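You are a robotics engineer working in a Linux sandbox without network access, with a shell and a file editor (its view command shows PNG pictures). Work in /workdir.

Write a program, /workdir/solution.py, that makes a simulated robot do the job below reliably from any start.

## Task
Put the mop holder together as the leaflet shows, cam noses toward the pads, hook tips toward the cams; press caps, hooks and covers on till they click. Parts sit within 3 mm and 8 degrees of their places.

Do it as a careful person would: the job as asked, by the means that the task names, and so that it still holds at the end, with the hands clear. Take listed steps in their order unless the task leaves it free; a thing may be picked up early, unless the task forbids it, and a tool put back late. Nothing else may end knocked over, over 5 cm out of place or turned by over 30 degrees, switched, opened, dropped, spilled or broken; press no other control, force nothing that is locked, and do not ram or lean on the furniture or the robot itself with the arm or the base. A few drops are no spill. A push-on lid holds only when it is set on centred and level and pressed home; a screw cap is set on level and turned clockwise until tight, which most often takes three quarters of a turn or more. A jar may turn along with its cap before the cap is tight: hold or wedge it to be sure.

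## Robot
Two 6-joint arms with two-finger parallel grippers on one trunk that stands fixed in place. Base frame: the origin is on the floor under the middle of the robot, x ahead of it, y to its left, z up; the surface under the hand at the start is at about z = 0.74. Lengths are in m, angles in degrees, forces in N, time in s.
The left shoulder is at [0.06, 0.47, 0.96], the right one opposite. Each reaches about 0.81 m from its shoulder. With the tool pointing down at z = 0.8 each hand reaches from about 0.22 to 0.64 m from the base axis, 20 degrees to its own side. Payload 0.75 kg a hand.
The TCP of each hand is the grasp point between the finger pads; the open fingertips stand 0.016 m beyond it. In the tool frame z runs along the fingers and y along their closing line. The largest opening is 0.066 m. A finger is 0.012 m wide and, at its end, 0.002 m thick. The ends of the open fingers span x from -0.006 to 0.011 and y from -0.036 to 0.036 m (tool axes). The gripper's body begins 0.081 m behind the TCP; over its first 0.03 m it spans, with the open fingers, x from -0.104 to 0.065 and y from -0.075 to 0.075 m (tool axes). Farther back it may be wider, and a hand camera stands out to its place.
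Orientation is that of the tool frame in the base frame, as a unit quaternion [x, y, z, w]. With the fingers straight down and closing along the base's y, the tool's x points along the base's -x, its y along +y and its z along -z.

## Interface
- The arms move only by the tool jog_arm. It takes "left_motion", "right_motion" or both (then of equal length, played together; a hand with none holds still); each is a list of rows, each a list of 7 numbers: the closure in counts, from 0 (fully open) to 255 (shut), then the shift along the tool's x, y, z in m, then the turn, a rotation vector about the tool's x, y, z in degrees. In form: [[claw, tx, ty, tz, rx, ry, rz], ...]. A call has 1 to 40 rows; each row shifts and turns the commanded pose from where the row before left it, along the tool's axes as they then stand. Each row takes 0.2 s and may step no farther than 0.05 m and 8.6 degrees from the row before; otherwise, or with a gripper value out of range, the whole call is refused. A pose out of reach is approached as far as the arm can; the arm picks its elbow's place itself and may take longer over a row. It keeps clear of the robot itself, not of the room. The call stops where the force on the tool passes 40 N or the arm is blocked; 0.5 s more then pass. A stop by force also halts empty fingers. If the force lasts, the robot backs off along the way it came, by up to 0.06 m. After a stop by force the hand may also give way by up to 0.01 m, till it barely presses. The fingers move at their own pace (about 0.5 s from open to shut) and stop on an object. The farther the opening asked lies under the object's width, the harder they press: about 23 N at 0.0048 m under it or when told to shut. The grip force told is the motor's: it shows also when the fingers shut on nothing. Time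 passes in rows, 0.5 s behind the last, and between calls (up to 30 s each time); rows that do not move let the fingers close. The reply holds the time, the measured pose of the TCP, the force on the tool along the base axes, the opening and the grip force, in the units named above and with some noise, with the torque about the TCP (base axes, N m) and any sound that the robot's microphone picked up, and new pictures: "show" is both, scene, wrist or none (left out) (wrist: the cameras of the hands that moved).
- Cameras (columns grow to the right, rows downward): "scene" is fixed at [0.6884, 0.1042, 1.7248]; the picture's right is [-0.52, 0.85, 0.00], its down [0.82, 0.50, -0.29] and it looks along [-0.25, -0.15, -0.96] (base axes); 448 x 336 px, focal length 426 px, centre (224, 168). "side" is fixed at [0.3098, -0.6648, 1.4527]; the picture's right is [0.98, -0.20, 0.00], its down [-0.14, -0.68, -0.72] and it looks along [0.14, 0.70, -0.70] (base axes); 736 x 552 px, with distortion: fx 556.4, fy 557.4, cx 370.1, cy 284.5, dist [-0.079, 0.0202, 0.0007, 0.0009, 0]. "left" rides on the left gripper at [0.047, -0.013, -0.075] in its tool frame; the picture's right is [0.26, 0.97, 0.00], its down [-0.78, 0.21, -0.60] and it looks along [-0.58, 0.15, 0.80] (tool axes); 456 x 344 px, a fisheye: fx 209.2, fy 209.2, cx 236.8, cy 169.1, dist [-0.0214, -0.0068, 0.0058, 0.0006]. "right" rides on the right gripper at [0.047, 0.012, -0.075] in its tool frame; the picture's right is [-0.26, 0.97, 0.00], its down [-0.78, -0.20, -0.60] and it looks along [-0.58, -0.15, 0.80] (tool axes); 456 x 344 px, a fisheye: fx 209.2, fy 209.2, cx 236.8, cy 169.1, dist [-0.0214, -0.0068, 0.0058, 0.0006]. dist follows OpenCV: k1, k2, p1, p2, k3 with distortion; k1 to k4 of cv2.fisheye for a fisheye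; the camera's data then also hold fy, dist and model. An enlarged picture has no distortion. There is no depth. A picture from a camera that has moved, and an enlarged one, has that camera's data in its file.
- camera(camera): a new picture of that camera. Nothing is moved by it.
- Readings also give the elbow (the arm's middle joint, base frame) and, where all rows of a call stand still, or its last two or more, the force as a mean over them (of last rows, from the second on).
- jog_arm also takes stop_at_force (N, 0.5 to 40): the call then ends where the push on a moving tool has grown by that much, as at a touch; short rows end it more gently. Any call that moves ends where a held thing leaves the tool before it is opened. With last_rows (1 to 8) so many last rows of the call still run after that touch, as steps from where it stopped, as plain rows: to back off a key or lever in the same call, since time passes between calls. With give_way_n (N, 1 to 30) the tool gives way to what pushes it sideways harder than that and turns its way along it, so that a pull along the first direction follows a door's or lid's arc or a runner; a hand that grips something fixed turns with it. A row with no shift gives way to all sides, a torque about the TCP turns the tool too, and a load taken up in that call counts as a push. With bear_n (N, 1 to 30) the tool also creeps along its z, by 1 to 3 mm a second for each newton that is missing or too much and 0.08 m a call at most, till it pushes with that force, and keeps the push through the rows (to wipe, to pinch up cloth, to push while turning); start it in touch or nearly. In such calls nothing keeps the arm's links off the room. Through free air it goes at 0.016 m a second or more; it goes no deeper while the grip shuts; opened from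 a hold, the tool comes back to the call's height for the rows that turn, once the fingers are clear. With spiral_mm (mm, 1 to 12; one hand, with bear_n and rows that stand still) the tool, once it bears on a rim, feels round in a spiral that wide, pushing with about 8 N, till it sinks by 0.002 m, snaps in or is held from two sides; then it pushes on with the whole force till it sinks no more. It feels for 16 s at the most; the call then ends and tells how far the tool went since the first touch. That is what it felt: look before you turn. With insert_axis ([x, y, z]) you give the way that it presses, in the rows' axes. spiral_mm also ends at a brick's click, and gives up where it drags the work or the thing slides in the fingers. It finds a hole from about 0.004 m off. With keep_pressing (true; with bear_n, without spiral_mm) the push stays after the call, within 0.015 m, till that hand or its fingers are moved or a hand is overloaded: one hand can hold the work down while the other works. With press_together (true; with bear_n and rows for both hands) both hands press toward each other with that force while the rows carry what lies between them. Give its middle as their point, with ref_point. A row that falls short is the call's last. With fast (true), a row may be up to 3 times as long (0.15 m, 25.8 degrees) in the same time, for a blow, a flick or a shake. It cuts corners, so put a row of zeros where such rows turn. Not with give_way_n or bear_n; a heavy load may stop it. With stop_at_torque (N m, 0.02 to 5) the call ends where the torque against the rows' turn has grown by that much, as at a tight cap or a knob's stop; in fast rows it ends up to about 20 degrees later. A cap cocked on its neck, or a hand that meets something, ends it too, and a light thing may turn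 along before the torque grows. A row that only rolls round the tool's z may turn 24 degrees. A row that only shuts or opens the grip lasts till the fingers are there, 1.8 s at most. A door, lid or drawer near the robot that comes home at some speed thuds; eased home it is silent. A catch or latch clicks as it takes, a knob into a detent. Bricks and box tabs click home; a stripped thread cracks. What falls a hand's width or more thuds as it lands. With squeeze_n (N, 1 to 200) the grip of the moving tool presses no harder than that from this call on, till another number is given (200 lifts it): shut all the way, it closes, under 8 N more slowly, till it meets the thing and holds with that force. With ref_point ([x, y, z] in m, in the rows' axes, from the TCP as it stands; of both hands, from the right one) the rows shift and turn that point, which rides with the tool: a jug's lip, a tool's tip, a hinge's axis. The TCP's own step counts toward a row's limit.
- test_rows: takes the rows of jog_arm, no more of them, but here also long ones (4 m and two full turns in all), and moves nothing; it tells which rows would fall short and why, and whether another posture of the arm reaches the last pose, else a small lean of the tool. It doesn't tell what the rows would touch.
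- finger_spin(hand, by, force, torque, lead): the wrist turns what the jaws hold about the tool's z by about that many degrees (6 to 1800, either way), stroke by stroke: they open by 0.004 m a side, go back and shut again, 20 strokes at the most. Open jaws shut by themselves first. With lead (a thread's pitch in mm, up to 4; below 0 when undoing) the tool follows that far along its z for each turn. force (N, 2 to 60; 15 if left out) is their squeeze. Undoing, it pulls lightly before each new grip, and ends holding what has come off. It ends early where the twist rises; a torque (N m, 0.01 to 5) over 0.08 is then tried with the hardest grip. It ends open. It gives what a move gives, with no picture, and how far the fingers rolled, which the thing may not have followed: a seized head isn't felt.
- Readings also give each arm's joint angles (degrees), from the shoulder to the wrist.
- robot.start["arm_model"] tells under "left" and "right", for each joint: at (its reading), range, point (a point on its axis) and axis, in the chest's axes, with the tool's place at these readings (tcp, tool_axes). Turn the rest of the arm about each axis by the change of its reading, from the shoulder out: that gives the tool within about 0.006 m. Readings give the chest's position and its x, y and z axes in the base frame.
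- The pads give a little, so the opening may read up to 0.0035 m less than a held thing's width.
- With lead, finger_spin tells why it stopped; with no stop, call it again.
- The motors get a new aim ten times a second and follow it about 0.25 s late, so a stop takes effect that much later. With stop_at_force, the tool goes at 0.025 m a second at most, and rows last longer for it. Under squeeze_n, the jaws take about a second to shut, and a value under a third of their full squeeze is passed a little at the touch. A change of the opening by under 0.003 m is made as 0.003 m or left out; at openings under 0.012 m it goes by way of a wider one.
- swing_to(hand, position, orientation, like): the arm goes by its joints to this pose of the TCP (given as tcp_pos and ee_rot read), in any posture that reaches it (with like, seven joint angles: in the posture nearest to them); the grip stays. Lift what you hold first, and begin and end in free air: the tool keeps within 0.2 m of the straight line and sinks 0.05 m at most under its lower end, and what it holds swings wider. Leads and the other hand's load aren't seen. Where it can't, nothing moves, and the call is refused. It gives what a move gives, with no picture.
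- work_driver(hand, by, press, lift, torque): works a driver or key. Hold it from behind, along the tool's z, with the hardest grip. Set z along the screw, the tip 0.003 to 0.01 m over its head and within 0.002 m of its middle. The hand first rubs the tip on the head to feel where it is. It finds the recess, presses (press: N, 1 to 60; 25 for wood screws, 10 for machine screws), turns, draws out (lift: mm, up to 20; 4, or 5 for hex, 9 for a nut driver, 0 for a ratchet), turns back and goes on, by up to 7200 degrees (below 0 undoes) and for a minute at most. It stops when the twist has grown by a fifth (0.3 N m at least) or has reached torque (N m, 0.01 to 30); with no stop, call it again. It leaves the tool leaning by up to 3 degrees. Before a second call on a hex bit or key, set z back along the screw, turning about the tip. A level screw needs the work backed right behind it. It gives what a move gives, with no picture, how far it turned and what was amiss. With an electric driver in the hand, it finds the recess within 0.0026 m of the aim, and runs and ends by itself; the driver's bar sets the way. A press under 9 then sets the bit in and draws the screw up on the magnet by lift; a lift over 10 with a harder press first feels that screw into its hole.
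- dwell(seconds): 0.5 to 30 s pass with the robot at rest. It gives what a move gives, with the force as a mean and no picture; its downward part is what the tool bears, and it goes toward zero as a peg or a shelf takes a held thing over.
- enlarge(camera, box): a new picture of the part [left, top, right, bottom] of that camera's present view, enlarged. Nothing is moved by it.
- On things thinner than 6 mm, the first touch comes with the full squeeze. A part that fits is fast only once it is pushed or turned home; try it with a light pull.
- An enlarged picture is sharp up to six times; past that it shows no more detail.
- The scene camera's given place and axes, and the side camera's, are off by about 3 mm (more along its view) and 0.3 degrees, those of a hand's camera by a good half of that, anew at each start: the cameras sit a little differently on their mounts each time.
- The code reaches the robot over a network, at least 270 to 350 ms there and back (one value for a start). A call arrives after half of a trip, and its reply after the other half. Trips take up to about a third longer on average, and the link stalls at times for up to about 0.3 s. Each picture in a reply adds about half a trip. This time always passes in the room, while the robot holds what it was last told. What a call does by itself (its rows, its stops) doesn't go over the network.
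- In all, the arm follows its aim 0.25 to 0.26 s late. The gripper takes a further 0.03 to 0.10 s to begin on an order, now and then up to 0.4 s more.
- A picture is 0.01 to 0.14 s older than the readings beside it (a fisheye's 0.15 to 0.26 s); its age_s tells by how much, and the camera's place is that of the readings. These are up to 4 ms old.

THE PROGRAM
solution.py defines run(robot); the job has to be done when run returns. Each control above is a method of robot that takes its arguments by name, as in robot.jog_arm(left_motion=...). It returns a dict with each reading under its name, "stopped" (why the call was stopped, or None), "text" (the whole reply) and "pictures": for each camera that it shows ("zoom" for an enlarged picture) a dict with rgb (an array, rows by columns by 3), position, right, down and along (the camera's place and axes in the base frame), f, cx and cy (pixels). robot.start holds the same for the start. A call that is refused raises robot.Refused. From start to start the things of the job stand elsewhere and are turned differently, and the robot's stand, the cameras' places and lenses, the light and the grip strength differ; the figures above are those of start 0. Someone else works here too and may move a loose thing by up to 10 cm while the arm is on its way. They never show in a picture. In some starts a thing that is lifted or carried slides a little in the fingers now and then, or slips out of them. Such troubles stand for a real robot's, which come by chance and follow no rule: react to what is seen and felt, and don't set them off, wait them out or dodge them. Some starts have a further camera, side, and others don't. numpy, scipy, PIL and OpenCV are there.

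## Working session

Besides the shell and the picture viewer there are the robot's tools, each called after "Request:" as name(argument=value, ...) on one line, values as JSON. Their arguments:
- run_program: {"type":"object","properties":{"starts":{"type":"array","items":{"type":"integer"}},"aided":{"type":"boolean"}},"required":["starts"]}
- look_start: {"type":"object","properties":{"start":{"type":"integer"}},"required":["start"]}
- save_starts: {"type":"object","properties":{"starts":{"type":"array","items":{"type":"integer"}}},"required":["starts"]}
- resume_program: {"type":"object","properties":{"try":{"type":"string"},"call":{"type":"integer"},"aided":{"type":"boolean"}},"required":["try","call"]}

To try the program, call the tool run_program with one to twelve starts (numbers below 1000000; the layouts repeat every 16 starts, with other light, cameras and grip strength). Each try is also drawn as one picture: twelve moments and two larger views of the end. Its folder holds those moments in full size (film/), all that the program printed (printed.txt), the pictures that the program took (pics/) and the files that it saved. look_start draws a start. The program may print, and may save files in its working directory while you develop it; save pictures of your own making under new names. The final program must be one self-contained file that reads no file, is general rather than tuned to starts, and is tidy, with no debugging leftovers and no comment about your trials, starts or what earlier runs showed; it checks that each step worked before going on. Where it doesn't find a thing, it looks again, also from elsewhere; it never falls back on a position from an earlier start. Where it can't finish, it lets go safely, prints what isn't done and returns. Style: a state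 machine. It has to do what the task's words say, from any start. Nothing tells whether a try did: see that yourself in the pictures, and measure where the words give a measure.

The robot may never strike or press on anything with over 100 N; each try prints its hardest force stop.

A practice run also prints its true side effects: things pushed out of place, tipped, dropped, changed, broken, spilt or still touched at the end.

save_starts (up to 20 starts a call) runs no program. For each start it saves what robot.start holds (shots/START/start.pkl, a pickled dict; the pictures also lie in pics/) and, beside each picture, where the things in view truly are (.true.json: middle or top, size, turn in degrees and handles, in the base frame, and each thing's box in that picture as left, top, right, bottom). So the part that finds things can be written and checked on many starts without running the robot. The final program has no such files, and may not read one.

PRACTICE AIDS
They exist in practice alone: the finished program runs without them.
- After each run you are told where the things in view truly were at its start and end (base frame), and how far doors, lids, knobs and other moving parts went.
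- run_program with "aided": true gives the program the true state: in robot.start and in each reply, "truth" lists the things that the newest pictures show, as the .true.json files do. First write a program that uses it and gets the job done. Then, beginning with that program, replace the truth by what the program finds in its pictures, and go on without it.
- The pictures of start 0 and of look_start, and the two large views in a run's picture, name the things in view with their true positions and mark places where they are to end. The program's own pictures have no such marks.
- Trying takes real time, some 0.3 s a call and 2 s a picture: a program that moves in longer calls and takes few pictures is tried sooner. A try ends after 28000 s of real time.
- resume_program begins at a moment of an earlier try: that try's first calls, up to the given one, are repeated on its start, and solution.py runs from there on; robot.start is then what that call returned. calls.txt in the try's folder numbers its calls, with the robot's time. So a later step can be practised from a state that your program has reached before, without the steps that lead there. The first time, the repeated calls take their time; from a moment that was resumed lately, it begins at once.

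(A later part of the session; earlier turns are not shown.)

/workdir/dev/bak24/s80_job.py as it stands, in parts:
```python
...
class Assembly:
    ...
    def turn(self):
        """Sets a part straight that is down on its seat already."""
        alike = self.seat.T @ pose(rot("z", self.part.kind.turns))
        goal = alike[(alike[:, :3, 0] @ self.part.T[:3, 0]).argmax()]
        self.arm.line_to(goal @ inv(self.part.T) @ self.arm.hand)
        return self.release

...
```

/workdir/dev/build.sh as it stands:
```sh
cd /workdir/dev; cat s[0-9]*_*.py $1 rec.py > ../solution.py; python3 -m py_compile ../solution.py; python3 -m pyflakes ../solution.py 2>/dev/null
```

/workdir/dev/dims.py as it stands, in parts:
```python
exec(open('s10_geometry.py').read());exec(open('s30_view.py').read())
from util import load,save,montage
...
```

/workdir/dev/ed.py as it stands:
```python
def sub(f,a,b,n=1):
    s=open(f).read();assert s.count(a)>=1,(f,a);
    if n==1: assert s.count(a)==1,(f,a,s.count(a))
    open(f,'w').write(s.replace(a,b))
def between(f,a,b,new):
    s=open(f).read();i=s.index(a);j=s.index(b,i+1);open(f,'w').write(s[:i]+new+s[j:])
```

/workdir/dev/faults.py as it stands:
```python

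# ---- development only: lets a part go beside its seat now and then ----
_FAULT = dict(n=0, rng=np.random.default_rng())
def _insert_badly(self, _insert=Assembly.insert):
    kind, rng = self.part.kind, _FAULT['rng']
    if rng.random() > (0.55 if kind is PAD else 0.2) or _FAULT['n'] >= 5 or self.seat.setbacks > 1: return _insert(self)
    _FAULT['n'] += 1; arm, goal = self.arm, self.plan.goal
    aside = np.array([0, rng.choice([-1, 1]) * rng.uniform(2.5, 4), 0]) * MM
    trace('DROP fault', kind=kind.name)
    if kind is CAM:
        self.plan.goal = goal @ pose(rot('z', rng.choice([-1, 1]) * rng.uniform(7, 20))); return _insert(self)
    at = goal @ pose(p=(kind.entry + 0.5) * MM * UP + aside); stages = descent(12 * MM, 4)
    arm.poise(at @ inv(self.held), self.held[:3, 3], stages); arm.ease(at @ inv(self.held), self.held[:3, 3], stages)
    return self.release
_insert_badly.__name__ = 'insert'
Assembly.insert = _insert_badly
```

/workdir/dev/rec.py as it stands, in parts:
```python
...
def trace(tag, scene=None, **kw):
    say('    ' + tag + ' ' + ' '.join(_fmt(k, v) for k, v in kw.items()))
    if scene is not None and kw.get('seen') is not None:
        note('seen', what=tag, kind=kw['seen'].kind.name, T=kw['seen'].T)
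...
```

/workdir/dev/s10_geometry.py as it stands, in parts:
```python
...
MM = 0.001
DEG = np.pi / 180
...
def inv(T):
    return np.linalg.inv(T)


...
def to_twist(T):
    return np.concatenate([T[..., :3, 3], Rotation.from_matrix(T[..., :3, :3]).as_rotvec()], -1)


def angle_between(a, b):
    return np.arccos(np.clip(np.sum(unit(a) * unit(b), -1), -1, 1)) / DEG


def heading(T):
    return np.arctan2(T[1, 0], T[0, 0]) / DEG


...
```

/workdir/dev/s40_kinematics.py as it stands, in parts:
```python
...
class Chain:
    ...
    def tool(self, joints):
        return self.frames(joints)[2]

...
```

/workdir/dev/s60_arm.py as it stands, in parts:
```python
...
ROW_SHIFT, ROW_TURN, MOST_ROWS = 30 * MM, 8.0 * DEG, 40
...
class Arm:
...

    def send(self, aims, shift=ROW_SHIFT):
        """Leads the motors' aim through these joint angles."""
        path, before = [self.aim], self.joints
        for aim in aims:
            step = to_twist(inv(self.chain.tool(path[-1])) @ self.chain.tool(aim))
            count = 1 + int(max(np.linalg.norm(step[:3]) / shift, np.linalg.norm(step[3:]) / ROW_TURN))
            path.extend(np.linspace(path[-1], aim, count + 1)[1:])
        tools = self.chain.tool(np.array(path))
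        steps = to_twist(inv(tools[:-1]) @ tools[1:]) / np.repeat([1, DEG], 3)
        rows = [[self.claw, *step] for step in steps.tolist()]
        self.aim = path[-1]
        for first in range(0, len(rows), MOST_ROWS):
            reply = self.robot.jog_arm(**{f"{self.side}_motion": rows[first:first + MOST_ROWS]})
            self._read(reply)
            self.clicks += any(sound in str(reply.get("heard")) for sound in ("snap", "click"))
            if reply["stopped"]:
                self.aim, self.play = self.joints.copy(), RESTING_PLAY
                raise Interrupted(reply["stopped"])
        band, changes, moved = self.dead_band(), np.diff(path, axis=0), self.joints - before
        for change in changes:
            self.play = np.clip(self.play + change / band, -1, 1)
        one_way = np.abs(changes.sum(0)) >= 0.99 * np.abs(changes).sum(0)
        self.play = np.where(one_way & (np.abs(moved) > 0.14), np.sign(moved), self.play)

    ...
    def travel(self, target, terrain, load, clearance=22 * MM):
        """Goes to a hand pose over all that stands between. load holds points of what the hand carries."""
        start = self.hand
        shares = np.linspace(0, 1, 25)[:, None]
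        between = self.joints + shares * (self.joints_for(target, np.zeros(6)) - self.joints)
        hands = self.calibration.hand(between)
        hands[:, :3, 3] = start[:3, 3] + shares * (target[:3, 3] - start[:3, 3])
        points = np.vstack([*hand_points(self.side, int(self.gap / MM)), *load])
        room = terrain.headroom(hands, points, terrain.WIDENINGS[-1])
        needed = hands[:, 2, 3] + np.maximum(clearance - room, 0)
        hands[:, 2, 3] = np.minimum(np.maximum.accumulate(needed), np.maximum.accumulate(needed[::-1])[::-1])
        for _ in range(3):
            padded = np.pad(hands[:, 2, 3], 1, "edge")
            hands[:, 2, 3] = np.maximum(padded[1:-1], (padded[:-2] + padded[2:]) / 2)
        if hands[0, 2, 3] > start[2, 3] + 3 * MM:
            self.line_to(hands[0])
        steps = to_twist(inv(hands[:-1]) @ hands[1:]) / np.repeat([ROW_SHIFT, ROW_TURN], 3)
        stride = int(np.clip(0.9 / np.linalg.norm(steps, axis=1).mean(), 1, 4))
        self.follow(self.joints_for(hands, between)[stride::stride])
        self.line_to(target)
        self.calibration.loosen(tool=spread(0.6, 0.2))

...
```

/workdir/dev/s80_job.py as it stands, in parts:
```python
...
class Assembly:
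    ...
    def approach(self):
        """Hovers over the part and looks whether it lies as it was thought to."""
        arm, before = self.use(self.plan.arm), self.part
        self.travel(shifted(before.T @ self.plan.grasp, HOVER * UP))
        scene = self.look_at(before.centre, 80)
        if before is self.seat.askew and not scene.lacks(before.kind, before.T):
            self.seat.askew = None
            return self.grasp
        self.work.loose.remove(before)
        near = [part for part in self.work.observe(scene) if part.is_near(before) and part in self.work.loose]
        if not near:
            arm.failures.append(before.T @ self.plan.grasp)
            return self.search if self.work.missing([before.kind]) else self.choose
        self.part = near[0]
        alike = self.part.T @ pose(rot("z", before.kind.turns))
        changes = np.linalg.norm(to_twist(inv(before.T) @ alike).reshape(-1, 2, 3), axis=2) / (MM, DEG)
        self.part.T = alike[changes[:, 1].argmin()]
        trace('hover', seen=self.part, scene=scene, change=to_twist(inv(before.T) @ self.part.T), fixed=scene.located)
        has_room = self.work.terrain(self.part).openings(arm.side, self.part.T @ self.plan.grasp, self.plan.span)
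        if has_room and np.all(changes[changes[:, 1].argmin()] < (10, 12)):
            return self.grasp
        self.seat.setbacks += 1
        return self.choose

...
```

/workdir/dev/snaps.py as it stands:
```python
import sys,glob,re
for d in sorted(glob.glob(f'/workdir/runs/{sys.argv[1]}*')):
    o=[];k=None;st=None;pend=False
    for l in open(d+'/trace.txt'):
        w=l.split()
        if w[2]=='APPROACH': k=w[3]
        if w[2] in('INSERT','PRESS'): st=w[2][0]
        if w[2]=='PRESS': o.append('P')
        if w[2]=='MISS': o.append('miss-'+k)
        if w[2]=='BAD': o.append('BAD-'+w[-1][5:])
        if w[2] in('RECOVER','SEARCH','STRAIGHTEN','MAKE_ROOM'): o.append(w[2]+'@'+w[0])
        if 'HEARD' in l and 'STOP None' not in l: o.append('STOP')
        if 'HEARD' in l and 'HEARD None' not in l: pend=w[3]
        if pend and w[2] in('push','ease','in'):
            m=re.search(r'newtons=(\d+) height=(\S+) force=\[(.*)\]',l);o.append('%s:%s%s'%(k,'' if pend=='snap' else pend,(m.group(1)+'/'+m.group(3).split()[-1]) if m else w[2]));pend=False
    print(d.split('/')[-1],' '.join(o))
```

```bash
cd /workdir/dev && python3 - <<'EOF'
from ed import *
f='s60_arm.py'
between(f,'    def send(self','        self.aim = path[-1]','''    def send(self, aims, shift=ROW_SHIFT):
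        """Leads the motors' aim through these joint angles."""
        path, before = [self.aim], self.joints
        for aim in aims:
            for count in itertools.count(2):
                leg = np.linspace(path[-1], aim, count)
                if np.all(sizes(steps_through(self.chain.tool(leg))) < (shift, ROW_TURN)):
                    break
            path.extend(leg[1:])
        steps = steps_through(self.chain.tool(np.array(path))) / np.repeat([1, DEG], 3)
        rows = [[self.claw, *step] for step in steps.tolist()]
''')
sub(f,'steps = to_twist(inv(hands[:-1]) @ hands[1:]) /','steps = steps_through(hands) /')
sub('s10_geometry.py','def angle_between(','''def steps_through(poses):
    return to_twist(inv(poses[:-1]) @ poses[1:])


def sizes(twists):
    """The length of each twist's shift and the angle of its turn."""
    return np.linalg.norm(twists.reshape(-1, 2, 3), axis=2)


def angle_between(''')
sub('s80_job.py','np.linalg.norm(to_twist(inv(before.T) @ alike).reshape(-1, 2, 3), axis=2) / (MM, DEG)','sizes(to_twist(inv(before.T) @ alike)) / (MM, DEG)')
sub(f,'for count in itertools.count(2):','for count in range(2, 200):')
EOF
sed 's/(0.55 if kind is PAD else 0.2)/(0.7 if kind is PAD else 0.4 if kind is COVER else 0)/' faults.py > faults2.py; cat >> faults2.py <<'EOF'
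_locate_rail = locate_rail
def locate_rail(robot, camera, covariance):
    if camera in ('scene', 'side'): return None
    T = _locate_rail(robot, camera, covariance); trace('rail by hand', camera=camera, T=None if T is None else np.r_[T[:3, 3] * 1000, heading(T)]); return T
EOF
sh build.sh faults2.py
```

```text
(no output)
```

Request:
run_program(starts=[178,179,185,188], aided=true)

```text
start 178: the program ran to its end; ended at 931 s after 607 calls; force stops 0; side effects: none; picture: runs/027_start178/film.png
truly, at the start (base frame, m): grip cam middle [0.494, 0.344, 0.761], turned 153.0 degrees; grip pad middle [0.64, -0.01, 0.763], turned 28.0 degrees; grip cam middle [0.506, 0.185, 0.761], turned -55.0 degrees; grip pad middle [0.381, -0.259, 0.763], turned 55.0 degrees; grip cam middle [0.669, 0.243, 0.761], turned 121.0 degrees; grip pad middle [0.551, -0.29, 0.763], turned 95.0 degrees; cam cap middle [0.592, 0.21, 0.756], turned -29.0 degrees; cam cap middle [0.608, 0.357, 0.756], turned 41.0 degrees; cam cap middle [0.441, 0.305, 0.756], turned -122.0 degrees; tool hook middle [0.47, -0.235, 0.782], turned -90.0 degrees; tool hook middle [0.47, -0.295, 0.782], turned -90.0 degrees; tool hook middle [0.47, -0.355, 0.782], turned -90.0 degrees; screw cover middle [0.689, 0.18, 0.756], turned 78.0 degrees; screw cover middle [0.439, -0.126, 0.756], turned 119.0 degrees; mop holder work board middle [0.535, -0.055, 0.751], turned -90.0 degrees; holder rail middle [0.565, -0.055, 0.769], turned -90.0 degrees
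truly, at the end (base frame, m): grip cam middle [0.581, -0.139, 0.769], turned -92.0 degrees; grip pad middle [0.594, -0.169, 0.77], turned 90.0 degrees; grip cam middle [0.582, -0.039, 0.769], turned -88.0 degrees; grip pad middle [0.579, -0.087, 0.771], turned -90.0 degrees; grip cam middle [0.581, 0.06, 0.769], turned -95.0 degrees; grip pad middle [0.579, 0.013, 0.771], turned 90.0 degrees; cam cap middle [0.592, 0.21, 0.756], turned -29.0 degrees; cam cap middle [0.608, 0.357, 0.756], turned 41.0 degrees; cam cap middle [0.441, 0.305, 0.756], turned -122.0 degrees; tool hook middle [0.47, -0.235, 0.782], turned -90.0 degrees; tool hook middle [0.47, -0.295, 0.782], turned -90.0 degrees; tool hook middle [0.47, -0.355, 0.782], turned -90.0 degrees; screw cover middle [0.689, 0.18, 0.756], turned 78.0 degrees; screw cover middle [0.439, -0.126, 0.756], turned 119.0 degrees; glass spray bottle middle [0.386, 0.655, 0.816], turned -78.0 degrees; folded blue t-shirt middle [0.48, -0.609, 0.771], turned -89.0 degrees
Not done: the pad at [0.553, -0.201] isn't in place.
Not done: the cap at [0.572, 0.052] isn't in place.
Not done: the cap at [0.565, -0.048] isn't in place.
Not done: the cap at [0.558, -0.148] isn't in place.
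Not done: the hook at [0.526, 0.055] isn't in place.
Not done: the hook at [0.52, -0.045] isn't in place.
Not done: the hook at [0.513, -0.145] isn't in place.
Not done: the cover at [0.56, 0.1] isn't in place.
Not done: the cover at [0.536, -0.234] isn't in place.

start 179: the program ran to its end; ended at 1114 s after 713 calls; force stops 0; side effects: none; picture: runs/027_start179/film.png
truly, at the start (base frame, m): grip cam middle [0.543, 0.337, 0.761], turned 152.0 degrees; grip pad middle [0.595, -0.009, 0.763], turned 72.0 degrees; grip cam middle [0.621, 0.419, 0.761], turned -23.0 degrees; grip pad middle [0.374, -0.041, 0.763], turned -161.0 degrees; grip cam middle [0.629, 0.354, 0.761], turned -140.0 degrees; grip pad middle [0.617, -0.214, 0.763], turned 21.0 degrees; cam cap middle [0.485, 0.432, 0.756], turned 77.0 degrees; cam cap middle [0.48, 0.336, 0.756], turned -85.0 degrees; cam cap middle [0.375, 0.472, 0.756], turned -89.0 degrees; tool hook middle [0.42, -0.085, 0.782], turned -90.0 degrees; tool hook middle [0.42, -0.145, 0.782], turned -90.0 degrees; tool hook middle [0.42, -0.205, 0.782], turned -90.0 degrees; screw cover middle [0.329, 0.185, 0.756], turned 46.0 degrees; screw cover middle [0.319, -0.003, 0.756], turned 15.0 degrees; mop holder work board middle [0.485, 0.095, 0.751], turned -90.0 degrees; holder rail middle [0.515, 0.095, 0.769], turned -90.0 degrees
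truly, at the end (base frame, m): grip cam middle [0.53, 0.109, 0.769], turned -91.0 degrees; grip pad middle [0.529, 0.162, 0.771], turned 90.0 degrees; grip cam middle [0.531, 0.009, 0.769], turned -91.0 degrees; grip pad middle [0.529, -0.039, 0.771], turned -90.0 degrees; grip cam middle [0.53, 0.209, 0.769], turned -88.0 degrees; grip pad middle [0.528, 0.062, 0.771], turned 90.0 degrees; cam cap middle [0.53, 0.114, 0.789], turned 35.0 degrees; cam cap middle [0.53, 0.014, 0.789], turned -67.0 degrees; cam cap middle [0.53, 0.214, 0.789], turned -40.0 degrees; tool hook middle [0.489, 0.114, 0.785], turned -90.0 degrees; tool hook middle [0.489, 0.214, 0.785], turned -90.0 degrees; tool hook middle [0.489, 0.014, 0.785], turned -89.0 degrees; screw cover middle [0.514, 0.261, 0.765], turned 90.0 degrees; screw cover middle [0.515, -0.073, 0.765], turned -90.0 degrees; folded blue t-shirt middle [0.43, -0.46, 0.771], turned -89.0 degrees; security tag middle [0.345, -0.608, 0.751], turned -65.0 degrees

start 185: the program ran to its end; ended at 1433 s after 970 calls; force stops 0; side effects: none; picture: runs/027_start185/film.png
truly, at the start (base frame, m): grip cam middle [0.567, 0.41, 0.761], turned 126.0 degrees; grip pad middle [0.412, -0.362, 0.763], turned 85.0 degrees; grip cam middle [0.501, 0.447, 0.761], turned 177.0 degrees; grip pad middle [0.325, -0.189, 0.763], turned -147.0 degrees; grip cam middle [0.545, 0.351, 0.761], turned 177.0 degrees; grip pad middle [0.324, -0.14, 0.763], turned 68.0 degrees; cam cap middle [0.404, 0.427, 0.756], turned -175.0 degrees; cam cap middle [0.4, 0.285, 0.756], turned -113.0 degrees; cam cap middle [0.29, 0.25, 0.756], turned -141.0 degrees; tool hook middle [0.37, -0.135, 0.782], turned -90.0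 degrees; tool hook middle [0.37, -0.195, 0.782], turned -90.0 degrees; tool hook middle [0.37, -0.255, 0.782], turned -90.0 degrees; screw cover middle [0.351, 0.203, 0.756], turned 27.0 degrees; screw cover middle [0.563, -0.164, 0.756], turned -117.0 degrees; mop holder work board middle [0.435, 0.045, 0.751], turned -90.0 degrees; holder rail middle [0.465, 0.045, 0.769], turned -90.0 degrees
truly, at the end (base frame, m): grip cam middle [0.482, 0.058, 0.769], turned -90.0 degrees; grip pad middle [0.48, 0.111, 0.771], turned 90.0 degrees; grip cam middle [0.481, 0.159, 0.769], turned -90.0 degrees; grip pad middle [0.48, 0.012, 0.771], turned -90.0 degrees; grip cam middle [0.482, -0.041, 0.769], turned -92.0 degrees; grip pad middle [0.48, -0.089, 0.771], turned 90.0 degrees; cam cap middle [0.481, 0.164, 0.789], turned -140.0 degrees; cam cap middle [0.482, -0.036, 0.789], turned -93.0 degrees; cam cap middle [0.482, 0.064, 0.789], turned -62.0 degrees; tool hook middle [0.44, 0.164, 0.785], turned -90.0 degrees; tool hook middle [0.441, -0.036, 0.785], turned -91.0 degrees; tool hook middle [0.441, 0.064, 0.785], turned -90.0 degrees; screw cover middle [0.465, 0.211, 0.765], turned -89.0 degrees; screw cover middle [0.466, -0.123, 0.765], turned -91.0 degrees; folded blue t-shirt middle [0.38, -0.51, 0.771], turned -89.0 degrees; yellow duster middle [0.435, 0.578, 0.756], its own corners [[0.501, 0.634, 0.741], [0.558, 0.565, 0.741], [0.312, 0.496, 0.741], [0.385, 0.675, 0.741]], 37% lying open

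start 188: the program ran to its end; ended at 1228 s after 782 calls; force stops 0; side effects: none; picture: runs/027_start188/film.png
truly, at the start (base frame, m): grip cam middle [0.563, 0.237, 0.761], turned 75.0 degrees; grip pad middle [0.408, -0.518, 0.763], turned -110.0 degrees; grip cam middle [0.44, 0.22, 0.761], turned 152.0 degrees; grip pad middle [0.546, -0.265, 0.763], turned -23.0 degrees; grip cam middle [0.541, 0.151, 0.761], turned -21.0 degrees; grip pad middle [0.421, -0.394, 0.763], turned 68.0 degrees; cam cap middle [0.35, 0.287, 0.756], turned 144.0 degrees; cam cap middle [0.417, 0.16, 0.756], turned -45.0 degrees; cam cap middle [0.27, 0.092, 0.756], turned 129.0 degrees; tool hook middle [0.37, -0.285, 0.782], turned -90.0 degrees; tool hook middle [0.37, -0.345, 0.782], turned -90.0 degrees; tool hook middle [0.37, -0.405, 0.782], turned -90.0 degrees; screw cover middle [0.314, 0.214, 0.756], turned 58.0 degrees; screw cover middle [0.578, -0.052, 0.756], turned -15.0 degrees; mop holder work board middle [0.435, -0.105, 0.751], turned -90.0 degrees; holder rail middle [0.465, -0.105, 0.769], turned -90.0 degrees
truly, at the end (base frame, m): grip cam middle [0.481, 0.009, 0.769], turned -89.0 degrees; grip pad middle [0.478, -0.238, 0.771], turned -90.0 degrees; grip cam middle [0.48, -0.091, 0.769], turned -90.0 degrees; grip pad middle [0.478, -0.039, 0.771], turned 90.0 degrees; grip cam middle [0.48, -0.191, 0.769], turned -90.0 degrees; grip pad middle [0.478, -0.138, 0.771], turned 90.0 degrees; cam cap middle [0.48, -0.086, 0.789], turned 23.0 degrees; cam cap middle [0.48, 0.014, 0.789], turned -72.0 degrees; cam cap middle [0.48, -0.186, 0.789], turned 41.0 degrees; tool hook middle [0.439, 0.014, 0.785], turned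 -91.0 degrees; tool hook middle [0.439, -0.186, 0.785], turned -91.0 degrees; tool hook middle [0.439, -0.086, 0.785], turned -90.0 degrees; screw cover middle [0.464, 0.061, 0.765], turned 90.0 degrees; screw cover middle [0.464, -0.273, 0.765], turned -90.0 degrees; glass spray bottle middle [0.286, 0.605, 0.816], turned -78.0 degrees; short divider middle [0.379, 0.644, 0.765], turned -90.0 degrees
```

```bash
cd /workdir/dev && ls && wc -l s[0-9]*_*.py && cat build.sh && python3 snaps.py 027 | cut -c1-260 | head -120
```

```text
at.py
b0.py
b1.py
b1b.py
b2.py
b3.py
b4.py
b5.py
b6.py
b7.py
b8.py
b9.py
bak14
bak15
bak20
bak22
bak23
bak24
build.sh
cal1.pkl
calls.py
d1.py
d2.py
d3.py
d4.py
d5.py
d6.py
d7.py
dims.py
drops.py
e10.py
e11.py
e6.py
e8.py
e9.py
ed.py
ev.sh
faults.py
faults2.py
ff.py
h1.py
h2.py
h3.py
h4.py
j1.py
j10.py
j2.py
j3.py
j4.py
j5.py
j6.py
j7.py
j8.py
j8b.py
j8c.py
j8d.py
j9.py
jj.py
jumps.py
k0.py
kin.py
lib.py
m1.py
m2.py
m3.py
m4.py
m5.py
m6.py
m7.py
m8.py
m9.py
old_s80.txt
p1.py
p2.py
p3.py
p_tmp.py
rail.pkl
railx.py
rec.py
replay.py
res.py
rp.py
s10_geometry.py
s20_things.py
s30_view.py
s40_kinematics.py
s50_planning.py
s60_arm.py
s70_seeing.py
s80_job.py
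show.py
snap.py
snaps.py
t1.py
t2.py
t3.py
t4.py
tc.py
tilts.py
tr.sh
tt.py
tw.sh
util.py
v1.py
v2.py
v3.py
v4.py
v5.py
v6.py
v7.py
v8.py
x1.py
x2.py
x3.py
   184 s10_geometry.py
   183 s20_things.py
   207 s30_view.py
   101 s40_kinematics.py
   258 s50_planning.py
   213 s60_arm.py
   319 s70_seeing.py
   638 s80_job.py
  2103 total
cd /workdir/dev; cat s[0-9]*_*.py $1 rec.py > ../solution.py; python3 -m py_compile ../solution.py; python3 -m pyflakes ../solution.py 2>/dev/null
027_start178 BAD-pad STRAIGHTEN@355 BAD-pad STRAIGHTEN@410 BAD-pad STRAIGHTEN@432 BAD-pad STRAIGHTEN@454 BAD-pad STRAIGHTEN@475 BAD-pad miss-pad BAD-pad STRAIGHTEN@583 STOP RECOVER@584 SEARCH@588 MAKE_ROOM@588 SEARCH@588 MAKE_ROOM@592 SEARCH@592 MAKE_ROOM@595 
027_start179 miss-cam miss-cam BAD-pad STRAIGHTEN@333 cap:14/19.2 cap:14/22.4 cap:14/19.5 BAD-cam STRAIGHTEN@489 hook:14/17.0 hook:14/16.2 hook:14/19.6 cover:9/16.4 cover:4/9.6
027_start185 miss-cam miss-cam BAD-pad STRAIGHTEN@253 BAD-pad STRAIGHTEN@275 BAD-pad STRAIGHTEN@298 BAD-pad STRAIGHTEN@319 BAD-pad BAD-pad BAD-pad STRAIGHTEN@485 BAD-pad miss-cap cap:14/21.8 cap:14/19.0 cap:14/21.4 miss-hook miss-hook hook:14/17.6 hook:19/23.3
027_start188 miss-cam BAD-pad STRAIGHTEN@276 BAD-pad STRAIGHTEN@327 cap:14/21.0 cap:9/16.4 cap:14/19.0 hook:14/20.3 hook:14/19.5 hook:14/16.9 BAD-cover STRAIGHTEN@654 P cover:14/22.0 P BAD-cover STRAIGHTEN@742 P cover:14/19.5
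```

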